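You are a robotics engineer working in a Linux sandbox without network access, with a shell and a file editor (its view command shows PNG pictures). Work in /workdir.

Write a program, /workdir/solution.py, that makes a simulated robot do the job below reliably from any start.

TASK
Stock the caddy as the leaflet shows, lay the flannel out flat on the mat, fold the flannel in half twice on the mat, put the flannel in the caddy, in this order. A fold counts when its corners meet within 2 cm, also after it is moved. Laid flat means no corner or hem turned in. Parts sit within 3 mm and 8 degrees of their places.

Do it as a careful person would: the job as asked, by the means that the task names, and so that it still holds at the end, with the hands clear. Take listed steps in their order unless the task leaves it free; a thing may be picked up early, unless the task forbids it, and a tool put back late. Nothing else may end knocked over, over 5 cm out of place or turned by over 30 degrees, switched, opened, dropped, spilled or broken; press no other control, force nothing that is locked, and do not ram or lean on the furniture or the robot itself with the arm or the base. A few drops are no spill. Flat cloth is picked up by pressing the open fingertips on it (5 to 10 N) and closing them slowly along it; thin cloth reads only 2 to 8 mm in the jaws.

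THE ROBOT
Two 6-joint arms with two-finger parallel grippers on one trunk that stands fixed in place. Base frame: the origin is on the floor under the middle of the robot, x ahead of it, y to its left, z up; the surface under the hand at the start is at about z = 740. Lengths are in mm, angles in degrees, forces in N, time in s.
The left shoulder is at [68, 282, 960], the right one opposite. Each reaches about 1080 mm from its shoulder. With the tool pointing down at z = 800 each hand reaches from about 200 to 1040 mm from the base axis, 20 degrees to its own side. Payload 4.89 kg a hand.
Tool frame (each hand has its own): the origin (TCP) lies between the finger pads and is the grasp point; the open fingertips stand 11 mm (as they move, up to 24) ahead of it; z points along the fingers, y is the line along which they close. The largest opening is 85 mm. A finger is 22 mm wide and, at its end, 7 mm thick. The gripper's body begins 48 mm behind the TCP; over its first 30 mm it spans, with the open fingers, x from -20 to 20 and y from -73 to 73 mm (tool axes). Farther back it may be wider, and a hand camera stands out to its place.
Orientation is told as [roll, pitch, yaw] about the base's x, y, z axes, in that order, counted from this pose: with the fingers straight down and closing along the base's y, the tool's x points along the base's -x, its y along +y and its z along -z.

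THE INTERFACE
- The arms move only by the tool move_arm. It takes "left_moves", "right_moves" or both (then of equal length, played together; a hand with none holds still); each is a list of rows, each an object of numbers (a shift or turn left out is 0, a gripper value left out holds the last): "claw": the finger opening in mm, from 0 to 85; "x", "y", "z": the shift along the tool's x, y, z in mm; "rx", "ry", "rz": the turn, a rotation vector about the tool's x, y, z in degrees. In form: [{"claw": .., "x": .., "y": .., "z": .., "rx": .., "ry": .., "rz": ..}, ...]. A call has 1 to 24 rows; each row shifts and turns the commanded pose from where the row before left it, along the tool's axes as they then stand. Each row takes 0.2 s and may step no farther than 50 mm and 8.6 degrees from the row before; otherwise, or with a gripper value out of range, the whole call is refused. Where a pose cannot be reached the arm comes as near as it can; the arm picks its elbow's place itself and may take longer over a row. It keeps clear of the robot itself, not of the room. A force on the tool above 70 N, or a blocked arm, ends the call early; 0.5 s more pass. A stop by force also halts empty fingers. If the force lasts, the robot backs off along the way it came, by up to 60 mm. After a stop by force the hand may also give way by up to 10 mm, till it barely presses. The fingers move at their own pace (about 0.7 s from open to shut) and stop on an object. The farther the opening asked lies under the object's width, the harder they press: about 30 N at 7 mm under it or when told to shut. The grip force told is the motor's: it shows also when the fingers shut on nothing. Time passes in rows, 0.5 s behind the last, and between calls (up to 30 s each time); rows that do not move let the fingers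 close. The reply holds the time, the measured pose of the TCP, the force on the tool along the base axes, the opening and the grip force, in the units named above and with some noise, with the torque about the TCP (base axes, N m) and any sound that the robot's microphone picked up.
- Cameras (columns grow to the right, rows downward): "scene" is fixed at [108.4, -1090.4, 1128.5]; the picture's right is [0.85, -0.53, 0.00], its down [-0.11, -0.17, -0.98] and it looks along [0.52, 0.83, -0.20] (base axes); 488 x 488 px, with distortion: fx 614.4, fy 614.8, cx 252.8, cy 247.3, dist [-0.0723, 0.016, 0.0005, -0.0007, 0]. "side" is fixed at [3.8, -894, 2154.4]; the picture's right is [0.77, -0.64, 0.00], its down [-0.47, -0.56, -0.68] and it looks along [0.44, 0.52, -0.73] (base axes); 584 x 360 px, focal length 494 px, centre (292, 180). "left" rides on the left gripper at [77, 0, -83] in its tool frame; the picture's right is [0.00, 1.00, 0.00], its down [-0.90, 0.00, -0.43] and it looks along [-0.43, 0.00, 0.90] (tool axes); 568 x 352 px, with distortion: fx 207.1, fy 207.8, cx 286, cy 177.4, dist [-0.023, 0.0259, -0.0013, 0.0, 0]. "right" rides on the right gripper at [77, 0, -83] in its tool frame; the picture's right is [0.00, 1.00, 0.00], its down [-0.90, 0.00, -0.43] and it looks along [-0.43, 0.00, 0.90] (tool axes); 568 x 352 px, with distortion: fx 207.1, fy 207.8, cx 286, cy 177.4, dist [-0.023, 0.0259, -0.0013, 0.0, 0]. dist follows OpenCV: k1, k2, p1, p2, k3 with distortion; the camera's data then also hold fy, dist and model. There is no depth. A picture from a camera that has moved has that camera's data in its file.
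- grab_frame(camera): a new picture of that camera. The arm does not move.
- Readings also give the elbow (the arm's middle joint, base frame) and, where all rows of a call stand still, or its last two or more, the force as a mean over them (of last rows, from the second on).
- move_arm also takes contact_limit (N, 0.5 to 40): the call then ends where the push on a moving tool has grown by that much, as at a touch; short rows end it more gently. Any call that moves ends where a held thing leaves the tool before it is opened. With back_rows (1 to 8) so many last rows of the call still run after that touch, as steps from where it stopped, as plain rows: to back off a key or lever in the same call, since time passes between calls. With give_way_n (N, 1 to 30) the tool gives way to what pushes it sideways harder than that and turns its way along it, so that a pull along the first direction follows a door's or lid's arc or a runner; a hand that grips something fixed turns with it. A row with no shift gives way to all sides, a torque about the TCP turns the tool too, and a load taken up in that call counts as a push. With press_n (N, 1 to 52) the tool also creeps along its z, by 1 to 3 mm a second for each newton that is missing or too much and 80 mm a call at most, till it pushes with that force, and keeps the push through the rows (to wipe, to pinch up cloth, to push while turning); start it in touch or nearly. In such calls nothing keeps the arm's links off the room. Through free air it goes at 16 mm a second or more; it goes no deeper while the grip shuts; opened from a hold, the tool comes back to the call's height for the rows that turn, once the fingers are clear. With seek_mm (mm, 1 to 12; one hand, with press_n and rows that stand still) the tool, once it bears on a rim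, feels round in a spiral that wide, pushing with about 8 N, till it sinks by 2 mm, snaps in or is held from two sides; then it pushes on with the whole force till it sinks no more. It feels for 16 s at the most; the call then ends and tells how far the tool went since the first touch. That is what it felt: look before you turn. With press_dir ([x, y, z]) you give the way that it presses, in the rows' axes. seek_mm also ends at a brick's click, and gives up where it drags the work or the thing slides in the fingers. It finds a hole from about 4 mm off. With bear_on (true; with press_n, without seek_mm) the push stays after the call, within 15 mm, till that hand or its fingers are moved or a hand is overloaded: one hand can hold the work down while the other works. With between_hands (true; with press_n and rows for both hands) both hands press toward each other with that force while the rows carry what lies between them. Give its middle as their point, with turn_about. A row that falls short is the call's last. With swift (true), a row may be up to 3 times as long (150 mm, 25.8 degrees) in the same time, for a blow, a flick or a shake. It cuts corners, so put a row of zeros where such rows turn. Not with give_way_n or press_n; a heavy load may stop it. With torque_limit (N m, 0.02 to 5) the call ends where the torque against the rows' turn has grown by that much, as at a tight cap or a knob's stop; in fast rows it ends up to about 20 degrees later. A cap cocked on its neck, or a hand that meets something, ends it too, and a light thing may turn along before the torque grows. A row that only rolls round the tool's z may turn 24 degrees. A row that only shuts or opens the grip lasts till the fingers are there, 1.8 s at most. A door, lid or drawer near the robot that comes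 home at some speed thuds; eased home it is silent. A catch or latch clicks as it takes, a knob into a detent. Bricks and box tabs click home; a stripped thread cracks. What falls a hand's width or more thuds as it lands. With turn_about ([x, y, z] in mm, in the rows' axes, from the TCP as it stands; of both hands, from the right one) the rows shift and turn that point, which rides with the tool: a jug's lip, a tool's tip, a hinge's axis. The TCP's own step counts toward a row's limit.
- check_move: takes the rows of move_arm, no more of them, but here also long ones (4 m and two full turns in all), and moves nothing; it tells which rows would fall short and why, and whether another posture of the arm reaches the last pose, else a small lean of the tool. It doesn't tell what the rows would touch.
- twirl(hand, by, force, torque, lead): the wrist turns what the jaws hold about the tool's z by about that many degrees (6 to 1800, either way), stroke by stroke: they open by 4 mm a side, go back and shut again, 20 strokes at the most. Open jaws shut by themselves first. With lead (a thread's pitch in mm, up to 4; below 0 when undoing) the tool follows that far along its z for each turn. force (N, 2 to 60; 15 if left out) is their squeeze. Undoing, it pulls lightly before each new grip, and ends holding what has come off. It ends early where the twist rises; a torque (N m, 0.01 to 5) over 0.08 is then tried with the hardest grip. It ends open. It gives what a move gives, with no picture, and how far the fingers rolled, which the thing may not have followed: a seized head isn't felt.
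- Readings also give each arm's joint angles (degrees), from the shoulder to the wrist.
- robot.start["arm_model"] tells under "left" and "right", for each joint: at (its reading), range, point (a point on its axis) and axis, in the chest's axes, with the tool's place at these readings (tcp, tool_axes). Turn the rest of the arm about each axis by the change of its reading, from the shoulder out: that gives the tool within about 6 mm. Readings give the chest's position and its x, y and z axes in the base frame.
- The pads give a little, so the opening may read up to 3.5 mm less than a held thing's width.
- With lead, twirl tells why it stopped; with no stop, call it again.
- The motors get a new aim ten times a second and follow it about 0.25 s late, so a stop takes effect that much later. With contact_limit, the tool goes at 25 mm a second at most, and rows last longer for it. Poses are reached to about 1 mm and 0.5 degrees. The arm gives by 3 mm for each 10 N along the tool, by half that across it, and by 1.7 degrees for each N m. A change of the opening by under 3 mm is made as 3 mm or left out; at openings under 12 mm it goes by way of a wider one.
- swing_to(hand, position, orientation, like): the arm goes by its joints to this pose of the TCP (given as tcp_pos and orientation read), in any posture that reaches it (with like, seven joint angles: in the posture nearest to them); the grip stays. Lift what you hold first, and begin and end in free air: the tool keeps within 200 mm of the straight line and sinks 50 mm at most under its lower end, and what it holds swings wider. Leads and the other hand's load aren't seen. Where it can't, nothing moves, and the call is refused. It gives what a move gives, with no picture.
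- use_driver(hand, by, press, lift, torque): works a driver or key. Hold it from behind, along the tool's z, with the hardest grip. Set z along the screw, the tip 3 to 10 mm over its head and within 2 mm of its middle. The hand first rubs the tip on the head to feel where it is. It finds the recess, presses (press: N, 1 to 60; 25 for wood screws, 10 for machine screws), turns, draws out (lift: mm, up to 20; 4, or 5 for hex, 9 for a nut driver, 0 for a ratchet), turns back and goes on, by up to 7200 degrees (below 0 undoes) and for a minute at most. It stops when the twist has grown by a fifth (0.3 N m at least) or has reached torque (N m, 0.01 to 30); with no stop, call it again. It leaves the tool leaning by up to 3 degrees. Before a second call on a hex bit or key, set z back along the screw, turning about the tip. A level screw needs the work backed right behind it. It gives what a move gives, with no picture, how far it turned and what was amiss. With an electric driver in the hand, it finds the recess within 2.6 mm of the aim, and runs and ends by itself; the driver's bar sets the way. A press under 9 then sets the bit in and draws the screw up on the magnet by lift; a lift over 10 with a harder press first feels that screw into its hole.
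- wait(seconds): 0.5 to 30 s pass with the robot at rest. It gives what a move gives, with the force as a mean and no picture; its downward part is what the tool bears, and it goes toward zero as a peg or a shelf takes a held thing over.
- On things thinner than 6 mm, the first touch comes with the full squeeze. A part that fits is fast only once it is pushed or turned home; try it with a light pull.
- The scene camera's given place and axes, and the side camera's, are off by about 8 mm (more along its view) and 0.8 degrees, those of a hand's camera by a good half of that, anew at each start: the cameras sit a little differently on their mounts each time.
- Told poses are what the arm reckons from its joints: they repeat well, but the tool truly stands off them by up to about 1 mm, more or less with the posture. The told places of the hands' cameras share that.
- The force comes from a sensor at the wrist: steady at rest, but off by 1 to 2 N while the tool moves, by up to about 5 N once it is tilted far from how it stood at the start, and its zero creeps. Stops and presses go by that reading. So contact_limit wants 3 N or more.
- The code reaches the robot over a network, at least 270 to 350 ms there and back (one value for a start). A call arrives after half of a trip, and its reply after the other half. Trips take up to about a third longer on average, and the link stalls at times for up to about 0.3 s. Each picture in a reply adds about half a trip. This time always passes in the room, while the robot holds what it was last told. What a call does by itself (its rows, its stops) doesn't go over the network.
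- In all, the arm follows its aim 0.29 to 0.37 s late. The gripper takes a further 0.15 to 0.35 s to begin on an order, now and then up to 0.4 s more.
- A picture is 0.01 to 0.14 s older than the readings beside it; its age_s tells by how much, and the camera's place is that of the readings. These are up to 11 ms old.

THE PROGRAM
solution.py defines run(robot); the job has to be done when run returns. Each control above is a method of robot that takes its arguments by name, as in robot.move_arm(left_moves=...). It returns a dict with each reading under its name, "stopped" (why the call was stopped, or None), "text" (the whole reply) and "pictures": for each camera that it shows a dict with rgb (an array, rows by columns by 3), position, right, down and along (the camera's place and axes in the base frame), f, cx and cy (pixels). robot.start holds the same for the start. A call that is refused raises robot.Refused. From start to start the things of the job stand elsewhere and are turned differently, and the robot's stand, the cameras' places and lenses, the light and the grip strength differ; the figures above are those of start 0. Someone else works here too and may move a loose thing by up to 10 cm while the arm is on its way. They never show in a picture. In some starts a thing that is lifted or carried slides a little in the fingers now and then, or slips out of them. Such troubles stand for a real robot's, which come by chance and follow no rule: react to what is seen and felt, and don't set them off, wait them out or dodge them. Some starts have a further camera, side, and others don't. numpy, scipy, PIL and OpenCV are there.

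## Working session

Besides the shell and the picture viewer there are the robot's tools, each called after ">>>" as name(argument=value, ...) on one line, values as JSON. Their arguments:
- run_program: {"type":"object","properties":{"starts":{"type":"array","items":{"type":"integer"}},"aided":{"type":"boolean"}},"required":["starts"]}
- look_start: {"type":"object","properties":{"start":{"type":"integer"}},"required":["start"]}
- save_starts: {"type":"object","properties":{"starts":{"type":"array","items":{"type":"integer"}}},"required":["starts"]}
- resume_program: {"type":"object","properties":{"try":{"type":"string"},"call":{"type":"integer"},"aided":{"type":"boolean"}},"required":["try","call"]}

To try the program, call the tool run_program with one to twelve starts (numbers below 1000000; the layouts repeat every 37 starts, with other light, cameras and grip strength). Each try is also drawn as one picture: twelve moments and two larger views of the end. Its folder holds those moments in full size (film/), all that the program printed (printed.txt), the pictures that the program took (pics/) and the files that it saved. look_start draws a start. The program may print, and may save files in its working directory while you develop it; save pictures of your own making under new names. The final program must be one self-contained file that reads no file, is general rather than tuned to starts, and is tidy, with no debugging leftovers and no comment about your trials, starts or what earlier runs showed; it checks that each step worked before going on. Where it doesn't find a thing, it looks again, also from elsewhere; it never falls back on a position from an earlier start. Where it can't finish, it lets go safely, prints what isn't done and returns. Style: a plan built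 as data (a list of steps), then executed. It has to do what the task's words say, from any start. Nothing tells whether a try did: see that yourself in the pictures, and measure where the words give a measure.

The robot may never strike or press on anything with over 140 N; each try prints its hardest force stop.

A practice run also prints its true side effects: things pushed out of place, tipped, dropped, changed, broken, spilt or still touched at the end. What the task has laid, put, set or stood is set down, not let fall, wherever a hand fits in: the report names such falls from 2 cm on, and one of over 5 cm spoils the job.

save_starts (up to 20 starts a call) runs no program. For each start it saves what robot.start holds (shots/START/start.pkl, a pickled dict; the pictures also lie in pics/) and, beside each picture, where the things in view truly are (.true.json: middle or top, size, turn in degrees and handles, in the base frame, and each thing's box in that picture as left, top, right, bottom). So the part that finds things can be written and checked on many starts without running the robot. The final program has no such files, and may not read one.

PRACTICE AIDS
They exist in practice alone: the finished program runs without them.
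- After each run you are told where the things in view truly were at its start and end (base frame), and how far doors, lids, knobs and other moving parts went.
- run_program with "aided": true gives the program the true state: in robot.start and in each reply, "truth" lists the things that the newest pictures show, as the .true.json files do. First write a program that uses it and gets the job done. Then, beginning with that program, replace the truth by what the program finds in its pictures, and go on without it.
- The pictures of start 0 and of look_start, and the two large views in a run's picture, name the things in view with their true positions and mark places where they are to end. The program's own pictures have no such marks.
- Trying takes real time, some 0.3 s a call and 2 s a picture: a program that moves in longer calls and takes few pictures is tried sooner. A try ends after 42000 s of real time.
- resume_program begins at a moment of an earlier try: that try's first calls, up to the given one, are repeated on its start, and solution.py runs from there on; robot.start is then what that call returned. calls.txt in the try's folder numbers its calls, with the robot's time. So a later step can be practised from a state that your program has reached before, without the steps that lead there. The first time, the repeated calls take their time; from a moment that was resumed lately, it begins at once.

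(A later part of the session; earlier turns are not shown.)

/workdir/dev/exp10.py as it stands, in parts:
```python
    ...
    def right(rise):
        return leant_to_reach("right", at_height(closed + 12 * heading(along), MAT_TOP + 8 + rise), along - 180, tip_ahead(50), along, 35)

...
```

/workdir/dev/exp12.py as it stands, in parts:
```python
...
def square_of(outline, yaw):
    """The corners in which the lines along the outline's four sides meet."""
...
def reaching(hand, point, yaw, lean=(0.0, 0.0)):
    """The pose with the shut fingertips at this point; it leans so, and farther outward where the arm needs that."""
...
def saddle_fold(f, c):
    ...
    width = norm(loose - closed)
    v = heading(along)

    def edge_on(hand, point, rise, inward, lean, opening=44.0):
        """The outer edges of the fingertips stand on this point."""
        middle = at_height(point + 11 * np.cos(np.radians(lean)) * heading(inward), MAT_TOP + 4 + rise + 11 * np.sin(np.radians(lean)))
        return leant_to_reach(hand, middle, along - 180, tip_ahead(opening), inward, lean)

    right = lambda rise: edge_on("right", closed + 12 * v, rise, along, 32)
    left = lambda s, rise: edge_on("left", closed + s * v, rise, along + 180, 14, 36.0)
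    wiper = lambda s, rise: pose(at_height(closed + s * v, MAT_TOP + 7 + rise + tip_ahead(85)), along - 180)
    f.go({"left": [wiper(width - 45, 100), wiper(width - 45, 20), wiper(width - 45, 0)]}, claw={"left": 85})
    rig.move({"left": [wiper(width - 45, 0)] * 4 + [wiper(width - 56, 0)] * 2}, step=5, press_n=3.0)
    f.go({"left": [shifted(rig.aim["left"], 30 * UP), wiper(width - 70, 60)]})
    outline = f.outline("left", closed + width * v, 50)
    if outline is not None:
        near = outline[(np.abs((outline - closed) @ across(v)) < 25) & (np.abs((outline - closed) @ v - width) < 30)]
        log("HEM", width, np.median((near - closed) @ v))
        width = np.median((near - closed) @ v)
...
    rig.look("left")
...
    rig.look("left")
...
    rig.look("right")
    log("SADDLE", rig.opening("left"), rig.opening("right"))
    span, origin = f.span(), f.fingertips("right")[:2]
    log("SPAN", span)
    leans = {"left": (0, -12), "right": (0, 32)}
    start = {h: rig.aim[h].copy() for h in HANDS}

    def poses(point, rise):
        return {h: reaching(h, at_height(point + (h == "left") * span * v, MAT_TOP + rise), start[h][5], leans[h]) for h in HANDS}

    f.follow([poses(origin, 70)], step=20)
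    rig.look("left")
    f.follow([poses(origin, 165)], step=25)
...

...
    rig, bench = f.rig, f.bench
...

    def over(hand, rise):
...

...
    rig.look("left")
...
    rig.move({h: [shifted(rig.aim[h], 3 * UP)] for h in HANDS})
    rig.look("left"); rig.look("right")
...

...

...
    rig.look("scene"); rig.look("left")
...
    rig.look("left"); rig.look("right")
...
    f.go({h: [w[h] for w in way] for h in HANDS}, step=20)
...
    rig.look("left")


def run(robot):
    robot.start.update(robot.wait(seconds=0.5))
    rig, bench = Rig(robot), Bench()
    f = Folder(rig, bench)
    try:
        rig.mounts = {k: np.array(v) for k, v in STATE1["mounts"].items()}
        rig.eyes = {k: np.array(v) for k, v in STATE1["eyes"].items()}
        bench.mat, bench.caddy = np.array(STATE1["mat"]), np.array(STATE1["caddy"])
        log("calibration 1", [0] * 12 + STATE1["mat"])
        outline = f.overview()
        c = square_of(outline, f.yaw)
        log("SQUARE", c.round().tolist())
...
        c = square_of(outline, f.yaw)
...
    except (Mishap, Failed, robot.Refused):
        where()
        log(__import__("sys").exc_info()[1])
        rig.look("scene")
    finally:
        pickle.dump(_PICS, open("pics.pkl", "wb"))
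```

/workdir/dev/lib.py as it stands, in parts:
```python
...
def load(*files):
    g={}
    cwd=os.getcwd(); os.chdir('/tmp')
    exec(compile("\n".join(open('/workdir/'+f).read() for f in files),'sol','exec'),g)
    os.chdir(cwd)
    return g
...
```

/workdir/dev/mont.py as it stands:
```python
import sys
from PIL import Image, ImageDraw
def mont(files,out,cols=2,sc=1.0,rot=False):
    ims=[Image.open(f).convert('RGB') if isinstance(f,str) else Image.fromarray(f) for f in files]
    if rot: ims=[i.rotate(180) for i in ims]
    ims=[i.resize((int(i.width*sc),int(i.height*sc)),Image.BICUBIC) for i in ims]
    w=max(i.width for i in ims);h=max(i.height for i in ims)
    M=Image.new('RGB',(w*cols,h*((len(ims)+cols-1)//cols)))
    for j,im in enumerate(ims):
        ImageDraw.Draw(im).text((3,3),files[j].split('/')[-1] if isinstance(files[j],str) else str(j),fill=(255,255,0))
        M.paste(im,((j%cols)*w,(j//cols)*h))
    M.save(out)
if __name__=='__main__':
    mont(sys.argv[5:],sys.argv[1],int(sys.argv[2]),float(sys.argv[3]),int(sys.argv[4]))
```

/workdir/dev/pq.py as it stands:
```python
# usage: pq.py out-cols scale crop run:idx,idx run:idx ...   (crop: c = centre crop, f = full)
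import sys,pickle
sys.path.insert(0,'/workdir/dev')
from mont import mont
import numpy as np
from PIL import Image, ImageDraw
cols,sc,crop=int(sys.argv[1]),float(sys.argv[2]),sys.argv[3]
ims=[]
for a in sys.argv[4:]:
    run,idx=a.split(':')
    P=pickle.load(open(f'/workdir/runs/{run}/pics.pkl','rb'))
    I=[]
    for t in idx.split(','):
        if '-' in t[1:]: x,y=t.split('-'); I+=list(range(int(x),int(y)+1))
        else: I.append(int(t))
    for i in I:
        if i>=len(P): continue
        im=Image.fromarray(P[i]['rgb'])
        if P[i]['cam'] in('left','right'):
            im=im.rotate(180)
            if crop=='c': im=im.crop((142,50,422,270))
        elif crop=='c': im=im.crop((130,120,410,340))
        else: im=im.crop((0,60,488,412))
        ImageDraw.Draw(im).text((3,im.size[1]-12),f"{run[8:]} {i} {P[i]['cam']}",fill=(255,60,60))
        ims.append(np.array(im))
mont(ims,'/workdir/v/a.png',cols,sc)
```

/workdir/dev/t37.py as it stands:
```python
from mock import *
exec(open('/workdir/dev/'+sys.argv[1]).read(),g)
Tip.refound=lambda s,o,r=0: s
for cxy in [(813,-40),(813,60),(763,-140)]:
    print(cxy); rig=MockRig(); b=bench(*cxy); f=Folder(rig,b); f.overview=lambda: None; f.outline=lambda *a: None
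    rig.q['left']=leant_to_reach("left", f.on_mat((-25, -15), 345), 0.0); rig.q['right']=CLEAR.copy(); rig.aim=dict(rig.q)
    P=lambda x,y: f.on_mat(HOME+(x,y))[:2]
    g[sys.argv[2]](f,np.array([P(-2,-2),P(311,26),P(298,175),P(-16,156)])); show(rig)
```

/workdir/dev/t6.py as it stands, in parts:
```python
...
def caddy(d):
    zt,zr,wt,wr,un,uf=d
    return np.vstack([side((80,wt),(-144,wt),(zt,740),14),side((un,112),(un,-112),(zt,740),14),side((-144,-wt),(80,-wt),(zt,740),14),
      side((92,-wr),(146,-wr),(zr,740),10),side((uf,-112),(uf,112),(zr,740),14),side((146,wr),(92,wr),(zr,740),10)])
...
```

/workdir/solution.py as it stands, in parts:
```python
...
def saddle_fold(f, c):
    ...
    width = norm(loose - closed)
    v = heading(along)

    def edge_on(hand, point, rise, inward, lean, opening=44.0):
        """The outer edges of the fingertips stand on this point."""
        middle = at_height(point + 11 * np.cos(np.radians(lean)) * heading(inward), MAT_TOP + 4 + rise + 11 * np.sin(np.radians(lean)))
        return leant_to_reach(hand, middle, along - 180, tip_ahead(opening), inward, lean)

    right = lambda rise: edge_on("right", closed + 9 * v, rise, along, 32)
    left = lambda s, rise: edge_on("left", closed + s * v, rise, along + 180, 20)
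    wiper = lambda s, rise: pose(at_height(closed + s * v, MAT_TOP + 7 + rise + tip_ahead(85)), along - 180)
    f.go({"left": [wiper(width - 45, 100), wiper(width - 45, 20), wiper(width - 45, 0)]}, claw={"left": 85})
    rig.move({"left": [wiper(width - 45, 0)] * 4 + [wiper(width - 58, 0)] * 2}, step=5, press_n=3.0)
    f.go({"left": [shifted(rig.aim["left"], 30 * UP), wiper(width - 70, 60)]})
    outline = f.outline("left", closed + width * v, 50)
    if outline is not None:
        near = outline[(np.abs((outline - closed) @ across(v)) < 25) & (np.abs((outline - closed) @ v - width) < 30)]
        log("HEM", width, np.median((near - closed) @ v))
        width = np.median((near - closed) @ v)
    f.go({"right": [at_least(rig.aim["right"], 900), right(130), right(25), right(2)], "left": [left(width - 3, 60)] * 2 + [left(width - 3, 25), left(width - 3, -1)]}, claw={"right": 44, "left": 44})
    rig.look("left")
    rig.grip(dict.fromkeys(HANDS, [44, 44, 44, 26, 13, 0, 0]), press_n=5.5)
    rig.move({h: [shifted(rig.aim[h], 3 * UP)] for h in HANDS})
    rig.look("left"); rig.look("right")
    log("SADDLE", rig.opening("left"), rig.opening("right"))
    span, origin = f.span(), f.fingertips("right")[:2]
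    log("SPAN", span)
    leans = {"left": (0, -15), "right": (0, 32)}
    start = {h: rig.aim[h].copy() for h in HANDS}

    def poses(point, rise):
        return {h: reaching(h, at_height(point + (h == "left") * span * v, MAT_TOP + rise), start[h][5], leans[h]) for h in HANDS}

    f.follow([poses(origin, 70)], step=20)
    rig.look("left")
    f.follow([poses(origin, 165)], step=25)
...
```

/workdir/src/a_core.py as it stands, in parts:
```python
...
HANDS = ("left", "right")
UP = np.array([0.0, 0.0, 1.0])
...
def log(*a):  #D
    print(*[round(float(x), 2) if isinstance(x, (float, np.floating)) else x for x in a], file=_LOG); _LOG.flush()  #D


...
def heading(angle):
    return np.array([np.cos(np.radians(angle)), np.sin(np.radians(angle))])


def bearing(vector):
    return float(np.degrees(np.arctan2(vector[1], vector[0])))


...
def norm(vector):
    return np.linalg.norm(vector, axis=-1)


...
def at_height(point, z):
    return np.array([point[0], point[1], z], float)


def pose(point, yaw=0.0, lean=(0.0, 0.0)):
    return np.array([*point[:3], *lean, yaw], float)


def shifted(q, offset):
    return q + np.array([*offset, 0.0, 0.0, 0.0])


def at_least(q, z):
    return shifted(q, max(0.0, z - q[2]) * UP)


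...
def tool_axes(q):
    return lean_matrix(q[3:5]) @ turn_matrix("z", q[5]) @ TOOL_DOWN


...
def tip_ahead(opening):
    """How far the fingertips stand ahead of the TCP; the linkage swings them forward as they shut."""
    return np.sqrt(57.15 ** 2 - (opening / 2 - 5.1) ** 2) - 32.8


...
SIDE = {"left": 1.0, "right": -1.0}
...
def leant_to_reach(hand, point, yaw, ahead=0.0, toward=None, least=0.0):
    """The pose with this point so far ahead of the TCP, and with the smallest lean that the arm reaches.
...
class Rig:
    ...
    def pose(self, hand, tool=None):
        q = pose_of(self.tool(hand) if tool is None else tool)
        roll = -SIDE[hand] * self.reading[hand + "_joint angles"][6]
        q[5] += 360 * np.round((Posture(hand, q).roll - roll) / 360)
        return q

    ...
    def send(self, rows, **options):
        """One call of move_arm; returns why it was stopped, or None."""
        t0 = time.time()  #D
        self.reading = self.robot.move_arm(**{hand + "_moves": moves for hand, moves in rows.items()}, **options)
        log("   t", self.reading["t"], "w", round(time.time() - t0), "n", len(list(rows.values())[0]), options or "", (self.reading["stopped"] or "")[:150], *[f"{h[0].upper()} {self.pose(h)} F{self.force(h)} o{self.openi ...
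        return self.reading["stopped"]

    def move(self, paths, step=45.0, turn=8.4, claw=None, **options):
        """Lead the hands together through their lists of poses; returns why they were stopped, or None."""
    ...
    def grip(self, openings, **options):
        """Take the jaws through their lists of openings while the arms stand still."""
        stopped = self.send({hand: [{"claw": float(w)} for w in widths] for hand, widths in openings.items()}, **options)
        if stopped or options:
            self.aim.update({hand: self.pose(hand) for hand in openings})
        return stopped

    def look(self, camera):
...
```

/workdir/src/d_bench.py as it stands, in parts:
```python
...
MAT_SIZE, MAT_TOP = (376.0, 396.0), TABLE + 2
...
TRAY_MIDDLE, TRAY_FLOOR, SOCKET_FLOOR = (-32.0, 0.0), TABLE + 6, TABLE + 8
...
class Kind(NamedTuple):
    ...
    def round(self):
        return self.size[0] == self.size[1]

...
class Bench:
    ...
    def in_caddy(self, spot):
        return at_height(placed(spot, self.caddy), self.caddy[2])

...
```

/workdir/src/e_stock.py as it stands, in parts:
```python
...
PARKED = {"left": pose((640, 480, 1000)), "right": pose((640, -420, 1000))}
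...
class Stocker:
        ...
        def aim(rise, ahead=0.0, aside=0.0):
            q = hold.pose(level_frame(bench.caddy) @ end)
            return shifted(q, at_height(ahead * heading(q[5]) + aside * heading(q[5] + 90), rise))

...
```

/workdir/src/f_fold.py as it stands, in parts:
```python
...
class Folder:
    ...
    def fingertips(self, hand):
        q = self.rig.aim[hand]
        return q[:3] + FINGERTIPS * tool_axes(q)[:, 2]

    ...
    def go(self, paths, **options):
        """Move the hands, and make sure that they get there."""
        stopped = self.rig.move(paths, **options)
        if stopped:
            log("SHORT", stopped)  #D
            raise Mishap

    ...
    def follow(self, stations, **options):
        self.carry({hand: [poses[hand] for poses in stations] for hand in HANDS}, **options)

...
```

View /workdir/v/a.png

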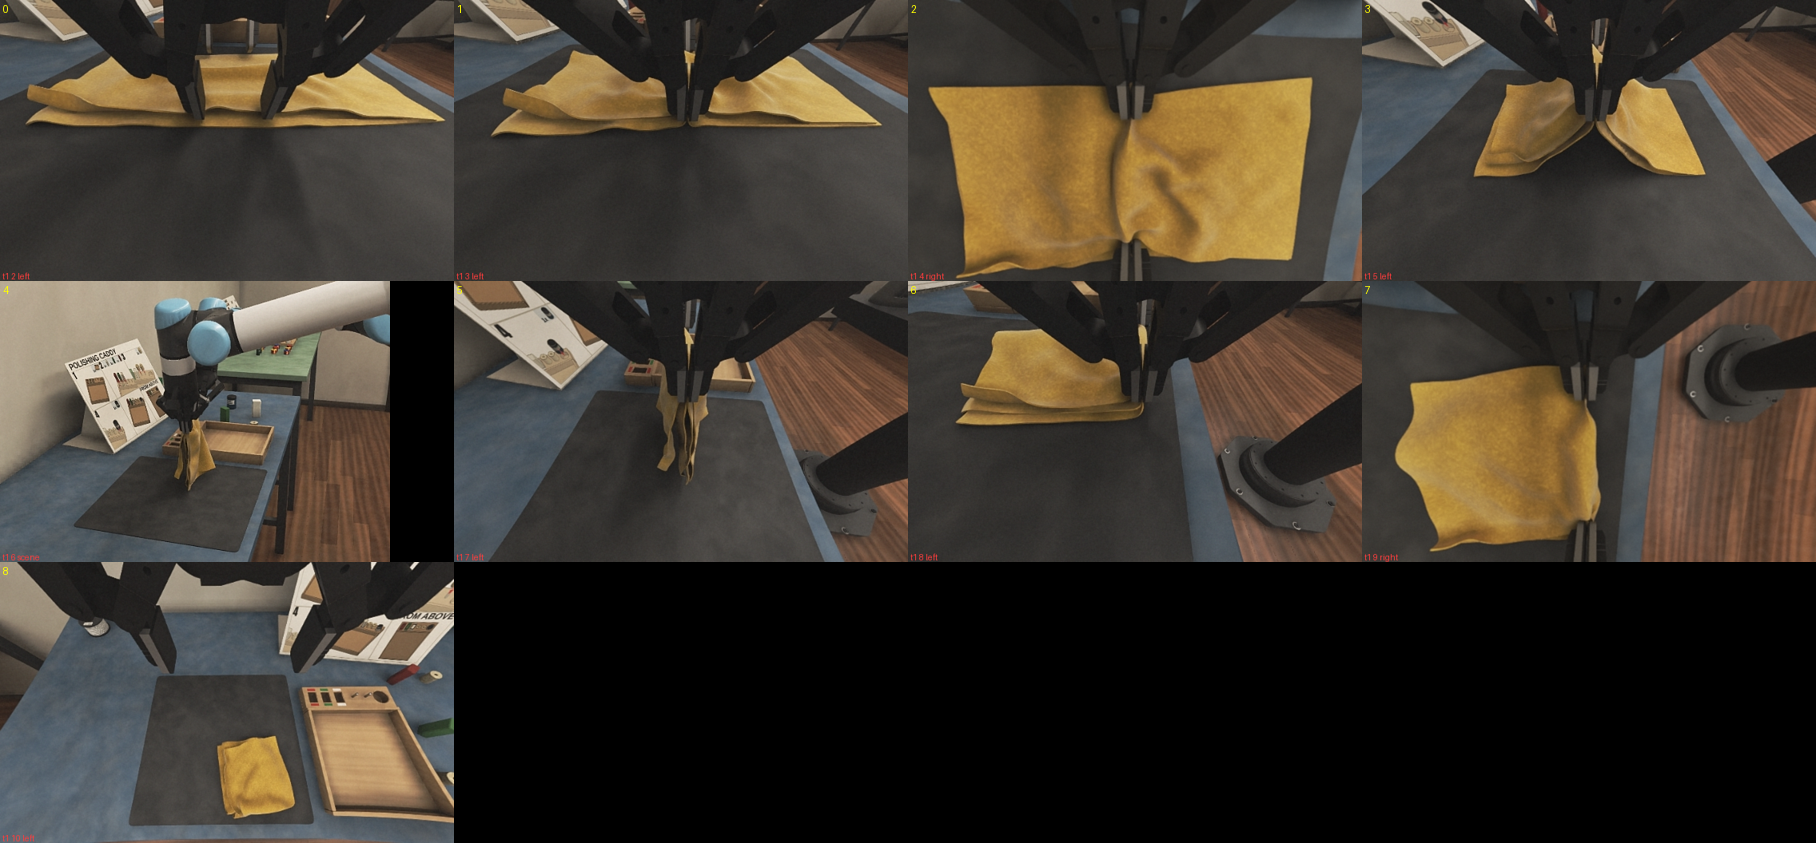

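```bash
cd /workdir; python - <<'E'
s=open('dev/exp12.py').read()
a=s.index('    f.go({"right": [at_least'); b=s.index('    span, origin = f.span()')
new='''    f.go({"right": [at_least(rig.aim["right"], 900), right(130), right(40), right(12)], "left": [left(width - 3, 60)] * 2 + [left(width - 3, 25), left(width - 3, -1)]}, claw={"right": 44, "left": 36})
    rig.look("left")
    rig.grip({"left": [36, 36, 36, 22, 11, 0, 0]}, press_n=5.5)
    rig.move({"left": [shifted(rig.aim["left"], 3 * UP)], "right": [right(2)]})
    rig.look("left")
    rig.grip({"right": [44, 44, 44, 26, 13, 0, 0]}, press_n=5.5)
    rig.move({"right": [shifted(rig.aim["right"], 3 * UP)]})
    rig.look("right")
    log("SADDLE", rig.opening("left"), rig.opening("right"))
'''
s=s[:a]+new+s[b:]
s=s.replace("closed + 9 * v","closed + 12 * v").replace("along + 180, 20)","along + 180, 14, 36.0)").replace("width - 58","width - 56").replace('"left": (0, -15)','"left": (0, -12)')
s=s.replace('def run(robot)','''def edge_stow(f, c):
    rig, bench = f.rig, f.bench
    along, opening = bearing(c[3] - c[0]), 38.0
    u, v = heading(along - 90), heading(along)
    leans = {"left": -8 * v, "right": 30 * v}
    spots = {"right": c[0] + 24 * v + 11 * u, "left": c[3] - 20 * v + 11 * u}

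    def over(hand, rise):
        q = pose(at_height(spots[hand], MAT_TOP + 7 + rise + 11 * np.sin(np.radians(norm(leans[hand])))), along - 180, leans[hand])
        return shifted(q, -tip_ahead(opening) * tool_axes(q)[:, 2])

    f.go({h: [at_least(rig.aim[h], 900), over(h, 130), over(h, 30), over(h, 0)] for h in HANDS}, claw=dict.fromkeys(HANDS, opening))
    rig.look("left")
    rows = [{"claw": opening}] * 3
    for w in (30, 22, 14, 0):
        rows += [{"claw": float(w)}, {"y": 4.0 if w else 3.0}]
    rig.send(dict.fromkeys(HANDS, rows + [{"claw": 0.0}]), press_n=4.0)
    rig.aim.update({h: rig.pose(h) for h in HANDS})
    rig.move({h: [shifted(rig.aim[h], 3 * UP)] for h in HANDS})
    rig.look("left"); rig.look("right")
    log("EDGE", rig.opening("left"), rig.opening("right"))
    span, origin = f.span(), (f.fingertips("left") + f.fingertips("right"))[:2] / 2

    def poses(point, rise, angle):
        return {h: reaching(h, at_height(point + SIDE[h] * span / 2 * heading(angle), TRAY_FLOOR + rise), angle - 180, leans[h]) for h in HANDS}

    line = bench.caddy[2] + 90
    f.follow([poses(origin + 25 * u, 70, along), poses(origin + 80 * u, 150, along), poses(origin + 90 * u, 215, along)], step=25)
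    rig.look("scene"); rig.look("left")
    tray = lambda ahead, rise: poses(bench.in_caddy(TRAY_MIDDLE + (ahead, 0))[:2], rise, line)
    f.follow([tray(60, 215), tray(70, 215), tray(70, 140), tray(40, 100), tray(-5, 50), tray(-45, 14)], step=20)
    rig.look("left"); rig.look("right")
    rig.grip(dict.fromkeys(HANDS, [18]))
    way = [tray(-72, 13), tray(-72, 60), tray(-60, 160)]
    f.go({h: [w[h] for w in way] for h in HANDS}, step=20)
    f.go({"right": [PARKED["right"]], "left": [leant_to_reach("left", at_height(bench.in_caddy(TRAY_MIDDLE + (50, 0)), 960), 0.0)]}, claw={"left": 85})
    rig.look("left")


def run(robot)''').replace("outline = saddle_fold(f, c)","outline = saddle_fold(f, c)\n        c = square_of(outline, f.yaw)\n        log('SQUARE', c.round().tolist())\n        edge_stow(f, c)")
open('dev/exp12.py','w').write(s)
E
cd dev; python t37.py exp12.py saddle_fold -v | head -2; sed 's/P(-2,-2),P(311,26),P(298,175),P(-16,156)/P(-10,15),P(140,15),P(140,170),P(-10,170)/' t37.py > t40.py; python t40.py exp12.py edge_stow -v; python - <<'E'
from lib import *
g=load('src/a_core.py'); import numpy as np
print(g['tool_axes'](g['pose']((0,0,0),-90)).T)
E
cd ..; dev/build.sh src/a_core.py src/b_fit.py src/d_bench.py src/c_see.py src/e_stock.py src/f_fold.py dev/exp12.py
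```

```text
(813, -40)
    gap 64 spare 13 roll 114 reg 0.86 lean 34 rows 94 caddy 31 low 1
(813, -40)
[[-0.  1.  0.]
 [ 1.  0.  0.]
 [ 0.  0. -1.]]
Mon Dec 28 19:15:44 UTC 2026Traceback (most recent call last):
  File "/workdir/dev/t40.py", line 8, in <module>
    g[sys.argv[2]](f,np.array([P(-10,15),P(140,15),P(140,170),P(-10,170)])); show(rig)
    ~~~~~~~~~~~~~~^^^^^^^^^^^^^^^^^^^^^^^^^^^^^^^^^^^^^^^^^^^^^^^^^^^^^^^^^
  File "<string>", line 123, in edge_stow
  File "<string>", line 122, in <lambda>
  File "/workdir/dev/mock.py", line 42, in <lambda>
    b=B(); b.caddy=np.array([cx,cy,0.]); b.mat=np.array([cx+20,cy+345,0.]); b.in_caddy=lambda s: at_height(placed(s,b.caddy),0)
                                                                                                           ~~~~~~^^^^^^^^^^^
  File "sol", line 383, in placed
ValueError: matmul: Input operand 1 has a mismatch in its core dimension 0, with gufunc signature (n?,k),(k,m?)->(n?,m?) (size 2 is different from 4)
```

```bash
cd /workdir; cat src/d_bench.py
```

```text
# ---------------------------------------------------------------- the things

TABLE = 740.0
MAT_SIZE, MAT_TOP = (376.0, 396.0), TABLE + 2
CADDY_SIZE, WALL_TOP, RACK_TOP, PIN_TOP = (300.0, 236.0), TABLE + 31, TABLE + 27.7, TABLE + 48
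TRAY_MIDDLE, TRAY_FLOOR, SOCKET_FLOOR = (-32.0, 0.0), TABLE + 6, TABLE + 8
SLOTS = [(118.0, 94.0), (118.0, 58.0), (118.0, 22.0)]
PINS = [(118.0, -14.0), (118.0, -48.0)]
RECESS = (118.0, -90.0)
WOOD = (0.32, -0.43)
TABS = [(u + end, v) for u, v in SLOTS for end in (-22.5, 22.5)]


def caddy_shape(spacing):
    tray = prism(rectangle((-32, 0), (236, 236), 0.2), TABLE, WALL_TOP, spacing)
    rack = prism(rectangle((118, 0), (64, 236), 0.2), TABLE, RACK_TOP, spacing)
    return np.vstack([tray[tray[:, 0] < 80], rack[rack[:, 0] > 92]])


MAT_SHAPE = prism(rectangle((0, 0), MAT_SIZE, 6), TABLE, MAT_TOP, 20)
CADDY_SHAPE = caddy_shape(14)
RACK_SHAPE = np.vstack([caddy_shape(6), marking(circle(38.4) + RECESS, RACK_TOP)]
                       + [marking(rectangle(tab, (7, 22), 0.2), RACK_TOP) for tab in TABS])
STANCES = (np.eye(3), turn_matrix("y", 90), turn_matrix("z", 90) @ turn_matrix("x", 90))
LABEL_HALF, LID, BEVEL = 73.0, 10.0, 0.25


class Kind(NamedTuple):
    """A sort of part. Its frame lies in its middle, with z upward when it stands; its tone is relative to the table's."""
    name: str
    size: tuple
    tone: tuple
    seat_level: float

    @property
    def round(self):
        return self.size[0] == self.size[1]

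    @property
    def core(self):
        """The stretch of its axis that has the tone."""
        return (self.size[2] / 2 - LID if self is POT else -self.size[2] / 2), self.size[2] / 2

    def extent(self, stance):
        return np.abs(STANCES[stance] @ self.size)

    def frame(self, place, level, stance=0):
        return level_frame(place, level + self.extent(stance)[2] / 2) @ frame(np.zeros(3), STANCES[stance])

    def block_round(self, own):
        """The upright box round a part that has this frame."""
        yaw = bearing(own[:, np.argmin(np.abs(own[2, :3]))])
        size = np.abs(turn_matrix("z", -yaw) @ own[:3, :3]) @ self.size
        return Block(at_height(own[:, 3], yaw), size[:2], own[2, 3] + size[2] / 2, 1.0, own[2, 3] - size[2] / 2)

    @lru_cache
    def shape(self):
        outline = circle(self.size[0]) if self.round else rectangle((0, 0), self.size[:2], 1.5)
        shape = prism(outline, *self.core, 4.5, crease=True)
        if self is POT:
            seam = shape[:, 8] == -1
            shape[seam, 6:9], shape[seam, 12] = shape[seam, 9:12], True
            body = prism(0.98 * outline, -self.size[2] / 2, self.core[0], 4.5)
            shape = np.vstack([shape, body[body[:, 8] != 1]])
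        shape[:, :3] -= BEVEL * np.abs(shape[:, 8:9]) * (shape[:, 6:9] + shape[:, 9:12])
        return shape


STICKS = (Kind("red stick", (30.0, 20.0, 62.0), (0.87, -0.24, -0.47), SOCKET_FLOOR),
          Kind("green stick", (30.0, 20.0, 62.0), (-0.21, -0.55, 0.15), SOCKET_FLOOR),
          Kind("white stick", (30.0, 20.0, 62.0), (0.18, -0.16, 0.65), SOCKET_FLOOR))
DRUM = Kind("felt drum", (26.0, 26.0, 28.0), (0.21, -0.29, 0.54), RACK_TOP)
POT = Kind("polish pot", (36.0, 36.0, 48.0), (0.18, -0.16, -0.55), SOCKET_FLOOR)


class Part:
    """A part: its kind, its seat in the caddy's frame, and where and how it was last seen at rest."""

    def __init__(self, kind, seat):
        self.kind, self.seat, self.seated = kind, seat, False
        self.place, self.level, self.stance = None, TABLE, 0

    @property
    def frame(self):
        return self.kind.frame(self.place, self.level, self.stance)

    @property
    def block(self):
        size = self.kind.extent(self.stance)
        rounding = size[0] / 2 if self.kind.round and self.stance == 0 else 0.0
        return Block(self.place, size[:2] - 2 * rounding, self.level + size[2], rounding)


# ---------------------------------------------------------------- seeing the things

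def likeness(tones, wanted, shade=0.0):
    """How like the wanted tone the tones are (0 to 1); they may be darker by the shade."""
    misses = tones - wanted
    misses[..., 2] -= np.clip(misses[..., 2], -shade, 0)
    return np.exp(-0.5 * ((misses / (np.array([0.06, 0.06, 0.25]) + 0.12 * np.abs(wanted))) ** 2).sum(axis=-1))


def grid(middle, half, cell, z):
    x, y = np.meshgrid(*[c + np.arange(-h, h + 1e-6, cell) for c, h in zip(middle[:2], half)], indexing="ij")
    return np.dstack([x, y, np.full_like(x, z)])


def layers(views, images, points, blocks=()):
    """What each view's image shows at a two-dimensional array of points; NaN where it does not see them."""
    return np.array([np.where(in_sight(view, points, blocks), view.sample(image, points), np.nan) for view, image in zip(views, images)])


def mean_seen(values, axis=None):
    return np.nansum(values, axis=axis) / (np.isfinite(values).sum(axis=axis) + 0.3)


def contrast(image, inner, outer):
    return cv2.filter2D(image, -1, inner / inner.sum() - outer / outer.sum(), borderType=cv2.BORDER_REPLICATE)


def bare_table(views):
    """For each view, the silhouette of all that hides the blue table top."""
    points, silhouettes = grid((800, 50), (200, 550), 8.0, TABLE), []
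    for own in ([view for view in views if view.hand == hand] for hand in HANDS):
        blues = [view.tones[..., 1] - view.tones[..., 0] for view in own]
        level = np.percentile(np.concatenate([view.sample(blue, points)[view.shows(points)] for view, blue in zip(own, blues)]), 92)
        silhouettes += [Silhouette(view, (blue - level + 0.3) / 0.18) for view, blue in zip(own, blues)]
    return silhouettes


def footprint(views, size):
    """The rough place of a rectangle of this size that hides the table top; None if there is none."""
    points, plain = grid((850, 100), (380, 700), 4.0, TABLE), bare_table(views)
    bare = np.sort(np.nan_to_num(layers(plain, [view.outside for view in plain], points)), axis=0)[-2]
    best = (0.4, None)
    for yaw in np.arange(-30.0, 31.0, 2.0):
        gap = Block(np.array([0, 0, yaw]), size, 0).gap(grid((0, 0), (280, 280), 4.0, 0))
        score = contrast(bare, np.abs(gap - 6) < 7, np.abs(gap + 14) < 13)
        if score.max() > best[0]:
            best = (score.max(), at_height(points.reshape(-1, 3)[score.argmax()], yaw))
    log("footprint", *best)  #D
    return best[1]


def calibrate(views, fingers, mat, caddy):
    """How both cameras sit on their mounts, and the exact places of mat and caddy; None if the pictures do not fit."""
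    plain = bare_table(views)
    pads = [(view, view.pads(), np.eye(4)) for view in fingers]

    def sights(values, pictures):
        for view in pictures + fingers:
            view.mount(values[:12].reshape(2, 6)[HANDS.index(view.hand)])
        things = (MAT_SHAPE, level_frame(values[12:15])), (CADDY_SHAPE, level_frame(values[15:]))
        return [(view, *thing) for view in pictures for thing in things]

    spread = [4, 4, 6, 0.5, 0.5, 0.5] * 2 + [10, 10, 3] * 2
    values, _ = fit(lambda trial: sights(trial, plain), np.r_[np.zeros(12), mat, caddy], spread, (20, 12, 6))
    values, _ = fit(lambda trial: sights(trial, views), values, spread, (4, 3))
    values, quality = fit(lambda trial: sights(trial, views) + pads, values, spread, (6, 4, 2.5, 2))
    log("calibration", quality, np.round(values, 2).tolist())  #D
    return (dict(zip(HANDS, values[:12].reshape(2, 6))), values[12:15], values[15:]) if quality > 0.75 else None


class Bench:
    """What is known of the things on the table."""

    def __init__(self):
        self.mat = self.caddy = None
        self.table_tones = {}
        self.parts = []

    def colours(self, view):
        return view.tones - self.table_tones[view.hand]

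    def in_caddy(self, spot):
        return at_height(placed(spot, self.caddy), self.caddy[2])

    def level(self, points):
        """The height of the surface under the points."""
        gaps = [Block(place, size, 0).gap(points) for place, size in ((self.caddy, CADDY_SIZE), (self.mat, MAT_SIZE))]
        return np.select([gaps[0] < 0, gaps[1] < 0], [TRAY_FLOOR, MAT_TOP], TABLE)

    def caddy_blocks(self):
        walls = [((u, 0), (9, 236)) for u in (-145.5, 81.5)] + [((-32, v), (236, 9)) for v in (-113.5, 113.5)]
        return [Block(self.in_caddy((118, 0)), (64, 236), RACK_TOP)] + [Block(self.in_caddy(spot), size, WALL_TOP) for spot, size in walls]

    def part_blocks(self, without):
        return [part.block for part in self.parts if part is not without and part.place is not None]

    def blocks(self, without):
        """What stands in the way of this part."""
        pins = [Block(self.in_caddy(pin), (0, 0), PIN_TOP, 3) for pin in PINS if pin != without.seat]
        return self.caddy_blocks() + pins + self.part_blocks(without)

    def learn_table(self, views):
        points = grid(self.caddy, (160, 500), 6.0, TABLE)
        for hand in HANDS:
            seen = np.vstack([view.sample(view.tones, points)[view.shows(points)] for view in views if view.hand == hand])
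            blue = seen[:, 1] - seen[:, 0]
            self.table_tones[hand] = np.median(seen[blue > np.percentile(blue, 95) - 0.2], axis=0)

    def read_rack(self, views):
        """List the parts in the leaflet's order, each stick with the slot that is marked in its colour."""
        points = np.insert(placed(TABS, self.caddy), 2, RACK_TOP, axis=1).reshape(3, 2, 3)
        marks = np.column_stack([np.nanmedian(layers(views, [self.colours(view)[..., k] for view in views], points), axis=(0, 2)) for k in (0, 1)])
        slots, kinds = optimize.linear_sum_assignment(norm(marks[:, None] - np.array([kind.tone[:2] for kind in STICKS])))
        self.parts = [Part(STICKS[kind], SLOTS[slot]) for slot, kind in zip(slots, kinds)] + [Part(DRUM, pin) for pin in PINS] + [Part(POT, RECESS)]

    def refit_caddy(self, views, blocks, guess=None, near=None):
        """Fit the caddy where it was last seen, or at the guess; with near, only by its edges round that spot of it."""
        place = self.caddy if guess is None else guess
        shape = RACK_SHAPE if near is None else RACK_SHAPE[norm(RACK_SHAPE[:, :2] - near) < 105]
        woods = [Silhouette(view, (norm(self.colours(view)[..., :2] - WOOD) - 0.1) / 0.16) for view in views]
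        for pictures, spread, searches in ((woods, (6, 6, 2), (14, 8, 4)), (views, (2, 2, 0.5), (2.5, 2))):
            p0, q0 = place, locals().get("quality")  #D
            place, quality = fit(lambda trial: [(view, shape, level_frame(trial)) for view in pictures], place, spread, searches, blocks)
        log("caddy", q0, quality, np.round(place, 2).tolist(), (p0 - self.caddy)[:2], (place - p0)[:2])  #D
        if quality > 0.5:
            self.caddy = place
            for part in self.parts:
                if part.seated:
                    part.place = self.in_caddy(part.seat)
        return quality > 0.5

    def match(self, part, views, place, stance, search=5):
        """Fit the part near the place: how well outline and colour agree (0 to 1), the place and the level."""
        kind, blocks = part.kind, self.blocks(part)
        level = part.level if part.seated else float(self.level(place))
        spread = (6, 6, 1e-3 if kind.round and stance == 0 else 30)
        place, quality = fit(lambda trial: [(view, kind.shape(), kind.frame(trial, level, stance)) for view in views],
                             place, spread, (search, 3, 2), blocks)
        inside = [(x, y, kind.core[1] - z) for x in (-7, 7) for y in (-6, 6) for z in (2, 0.3 * np.ptp(kind.core))]
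        points = carried(kind.frame(place, level, stance), [inside])
        colour = mean_seen(layers(views, [likeness(self.colours(view), kind.tone, 0.6) for view in views], points, blocks))
        log("   match", kind.name, stance, quality, colour, np.round(place, 1).tolist())  #D
        return quality * (colour > 0.3), place, level

    def refit(self, part, views):
        """Bring the part's place up to date; False if it is not seen there."""
        quality, place, _ = self.match(part, views, part.place, part.stance)
        if quality > 0.55:
            part.place = place
        return quality > 0.55

    def read_label(self, pot, views):
        """Turn the standing pot's frame so that its label faces along -x."""
        angles = np.arange(0.0, 360.0, 2.0)
        rim = np.insert(heading(angles).T, 2, 0, axis=1)
        points = pot.frame[:3, 3] + rim * pot.kind.size[0] / 2 + np.array([-3.0, 3.0, 9.0])[:, None, None] * UP
        white = layers(views, [likeness(self.colours(view), STICKS[2].tone, 0.7) for view in views], points, self.blocks(pot))
        toward = np.array([view.position for view in views])[:, None, None] - points
        weights = np.clip((toward * rim).sum(axis=-1) / norm(toward) - 0.15, 0, 1) / norm(toward) ** 2
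        votes = np.nansum(weights * (np.minimum(white, 0.6) - 0.3), axis=(0, 1))
        scores = (np.abs(wrap(angles[:, None] - angles)) < LABEL_HALF) @ votes
        pot.place[2] = wrap(bearing(heading(angles) @ np.exp((scores - scores.max()) / np.abs(votes).max())) + 180)
        log("   label", pot.place[2])  #D

    def candidates(self, part, views, points, stance):
        """The places among the points where the part's colour fills the room that it would take up, best first."""
        kind, size, solid = part.kind, part.kind.extent(stance), [Block(self.caddy, CADDY_SIZE, RACK_TOP)]
        if stance == 0:
            heights = size[2] / 2 + np.linspace(max(kind.core[0] + 2, 10 - size[2] / 2), kind.core[1] - 2, 2 + 2 * (size[2] > 50))
        else:
            heights, size = size[2] * np.array([0.4, 0.8]), np.array([np.ptp(kind.core), size[1]])
        level, images = self.level(points), [likeness(self.colours(view), kind.tone, 0.6) for view in views]
        filled = np.mean([mean_seen(layers(views, images, points + (level + z)[..., None] * UP, self.caddy_blocks()[:1]), 0) for z in heights], axis=0)
        bare = layers(views, [likeness(self.colours(view), np.zeros(3), 0.8) for view in views], points + TABLE * UP, solid)
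        free = np.maximum(np.nan_to_num(bare).max(axis=0), 0.6 * (level > TABLE))
        taken = np.any([block.gap(points) < 6 for block in self.caddy_blocks() + self.part_blocks(part)], axis=0)
        found, round_about = [], kind.round and stance == 0
        for yaw in np.arange(0.0, 1.0 if round_about else 180.0, 22.5):
            shape = Block(np.array([0, 0, yaw]), *(((0, 0), 0, size[0] / 2) if round_about else (size[:2], 0)))
            gap = shape.gap(grid((0, 0), (51, 51), 3.0, 0))
            ring = np.abs(gap - 11) < 5
            score = contrast(filled, gap < 0, ring) * np.clip(cv2.filter2D(free, -1, ring / ring.sum()) / 0.3 - 0.8, 0, 1) * ~taken
            peaks = (score == ndimage.maximum_filter(score, 11)) & (score > 0.12)
            found += [(value, at_height(point, yaw)) for value, point in zip(score[peaks], points[peaks])]
        best = []
        for value, place in sorted(found, key=lambda item: -item[0]):
            if all(norm((place - other)[:2]) > 20 for other in best) and len(best) < 3:
                best.append(place)
                log("   candidate", kind.name, stance, value, place)  #D
        return best

    def search(self, part, views, middle, half):
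        """Look for the part, standing or lying, in this stretch of the table; False if it is not there."""
        kind, points, best = part.kind, grid(middle, half, 3.0, 0.0), (0.55,)
        for stance in range(2 if kind.round else 3):
            for spot in self.candidates(part, views, points, stance):
                middle = at_height(spot, TABLE + 25)
                nearest = sorted(views, key=lambda view: norm(view.position - middle) + 1e3 * (not view.shows(middle)))[:4]
                turns = (0, 180) if stance and kind is POT else (0,) if kind.round or stance else (0, 45, 90, 135)
                for yaw in spot[2] + np.array(turns):
                    guess = at_height(spot[:2] - np.mean(kind.core) * heading(yaw) * (stance > 0), yaw)
                    best = max(best, (*self.match(part, nearest, guess, stance), stance), key=lambda result: result[0])
                if best[0] > 0.8:
                    break
            if best[0] > 0.8:
                break
        if len(best) > 1:
            _, part.place, part.level, part.stance = best
            if kind is POT and part.stance == 0:
                self.read_label(part, views)
        return len(best) > 1
```

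```bash
cd /workdir; sed -i 's/TRAY_MIDDLE + (ahead, 0)/np.add(TRAY_MIDDLE, (ahead, 0))/; s/TRAY_MIDDLE + (50, 0)/np.add(TRAY_MIDDLE, (50, 0))/' dev/exp12.py; cd dev; python t40.py exp12.py edge_stow -v; cd ..; dev/build.sh src/a_core.py src/b_fit.py src/d_bench.py src/c_see.py src/e_stock.py src/f_fold.py dev/exp12.py
```

```text
(813, -40)
    gap 44 spare 11 roll 120 reg 0.87 lean 30 rows 98 caddy 13 low 5
(813, 60)
    gap 44 spare 12 roll 127 reg 0.87 lean 36 rows 98 caddy 13 low 5
(763, -140)
    gap 44 spare 14 roll 114 reg 0.87 lean 30 rows 98 caddy 13 low 5
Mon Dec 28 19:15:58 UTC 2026
```

>>> resume_program(try="027_start1", call=74, aided=true)

```text
start 1: the program ran to its end; ended at 258 s after 46 calls; force stops 0; side effects: none; picture: runs/037_start1/film.png
truly, at the start (base frame, mm): red compound stick middle [997.0, -211.0, 771.0], turned 40.0 degrees; green compound stick middle [843.0, -218.0, 771.0], turned 55.0 degrees; white compound stick middle [751.0, -326.0, 771.0], turned 105.0 degrees; felt drum middle [999.0, -302.0, 754.0], turned 20.0 degrees; felt drum middle [736.0, -191.0, 754.0], turned 3.0 degrees; polish pot middle [859.0, -400.0, 764.0], turned 156.0 degrees; flannel middle [847.0, 331.0, 765.0], its own corners [[851.0, 435.0, 763.0], [825.0, 343.0, 743.0], [818.0, 210.0, 743.0], [904.0, 341.0, 743.0]], 18% lying open; mat top [833.0, 305.0, 742.0], turned -90.0 degrees; caddy top [781.0, -40.0, 746.0], turned -90.0 degrees
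truly, at the end (base frame, mm): red compound stick middle [997.0, -211.0, 771.0], turned 40.0 degrees; green compound stick middle [843.0, -218.0, 771.0], turned 55.0 degrees; white compound stick middle [751.0, -326.0, 771.0], turned 105.0 degrees; felt drum middle [999.0, -302.0, 754.0], turned 20.0 degrees; felt drum middle [736.0, -191.0, 754.0], turned 3.0 degrees; polish pot middle [859.0, -400.0, 764.0], turned 156.0 degrees; flannel middle [780.0, -44.0, 753.0], its own corners [[834.0, 31.0, 747.0], [847.0, 11.0, 778.0], [855.0, 31.0, 755.0], [843.0, 22.0, 747.0]], 25% lying open; mat top [833.0, 305.0, 742.0], turned -90.0 degrees; caddy top [781.0, -40.0, 746.0], turned -90.0 degrees; polishing caddy middle [813.0, -40.0, 764.0], turned -90.0 degrees; caddy leaflet middle [1171.0, -107.0, 873.0], turned -98.0 degrees
```

```bash
cd /workdir; grep -vE "^   t " runs/037_start1/log.txt | cut -c1-160; grep press_n runs/037_start1/log.txt | cut -c1-250; python dev/pq.py 5 0.66 f 037_start1:3-22
```

```text
calibration 1 [0, 0, 0, 0, 0, 0, 0, 0, 0, 0, 0, 0, 831.4643269681391, 303.7782325728117, -0.13887292517053487]
OVERVIEW
   pic 0 left [[661, 290, 744], [971, 299, 764], [972, 315, 743], [659, 287, 743]] 764.0 0.5
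SQUARE [[672.0, 135.0], [986.0, 163.0], [976.0, 318.0], [658.0, 292.0]]
   ASTRAY left [ 1.5  0.2 -4.8  0.   0.  -0. ] ["left joints allow a turn about the tool's z of: [90.0, -250.0]"]
   pic 1 left [[665, 289, 744], [969, 295, 763], [971, 315, 743], [659, 287, 743]] 763.0 0.51
HEM 156.51 156.68
   pic 2 left [[665, 289, 744], [967, 295, 767], [971, 315, 743], [659, 287, 743]] 767.0 0.51
   pic 3 left [[678, 301, 744], [950, 311, 764], [950, 331, 743], [671, 297, 743]] 765.0 0.47
   pic 4 right [[678, 297, 744], [949, 307, 765], [949, 330, 743], [671, 295, 743]] 769.0 0.45
SADDLE 2.5 5.3
SPAN 116.46
   pic 5 left [[697, 297, 745], [928, 309, 758], [923, 333, 743], [682, 294, 743]] 825.0 0.4
   pic 6 scene [[795, 315, 774], [850, 304, 779], [806, 325, 776], [805, 308, 750]] 921.0 0.09
   pic 7 left [[797, 315, 774], [858, 303, 780], [811, 326, 775], [808, 307, 750]] 921.0 0.09
   pic 8 left [[798, 311, 743], [809, 290, 767], [799, 322, 743], [822, 305, 743]] 770.0 0.25
   pic 9 right [[798, 311, 743], [809, 290, 767], [799, 322, 743], [822, 305, 743]] 770.0 0.25
OVERVIEW
   pic 10 left [[798, 311, 743], [805, 295, 766], [799, 322, 743], [822, 305, 743]] 769.0 0.26
SQUARE [[672.0, 145.0], [827.0, 158.0], [820.0, 326.0], [654.0, 298.0]]
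   pic 11 left [[798, 311, 743], [805, 296, 766], [799, 322, 743], [822, 305, 743]] 769.0 0.26
   pic 12 left [[798, 311, 743], [801, 293, 765], [799, 316, 743], [822, 305, 743]] 769.0 0.23
   pic 13 right [[798, 311, 743], [801, 293, 765], [799, 316, 743], [822, 305, 743]] 769.0 0.23
EDGE 3.1 3.1
   pic 14 scene [[774, 307, 816], [813, 291, 847], [783, 307, 832], [777, 303, 804]] 979.0 0.09
   pic 15 left [[774, 307, 816], [812, 292, 847], [782, 307, 832], [774, 303, 804]] 979.0 0.09
   pic 16 left [[836, 32, 747], [858, 15, 778], [857, 31, 747], [842, 22, 747]] 780.0 0.23
   pic 17 right [[836, 32, 747], [858, 15, 778], [857, 31, 747], [842, 22, 747]] 780.0 0.23
   pic 18 left [[834, 31, 747], [847, 11, 778], [855, 31, 755], [843, 22, 747]] 778.0 0.25
   t 170.7 w 17 n 8 {'press_n': 3.0}  L [821.8 249.6 754.6   0.    0.  -85. ] F[0.1 3.4 3.7] o85.2 g0.0
   t 182.3 w 36 n 7 {'press_n': 5.5}  L [818.2 296.1 769.8   1.5 -14.2 -85.2] F[ 2.1 -1.1  5.9] o2.8 g30.1
   t 196.4 w 133 n 7 {'press_n': 5.5}  R [828.9 162.1 769.6  -2.8  32.  -85. ] F[ 1.7 -1.1  4.8] o5.3 g5.1
   t 233.2 w 90 n 12 {'press_n': 4.0}  L [681.3 283.1 770.9   0.8  -8.1 -83.2] F[-3.8 -1.2  5.7] o3.1 g30.3 R [696.4 161.6 774.4  -3.9  29.7 -83. ] F[-0.9 -2.3  6.2] o3.1 g29.4
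```

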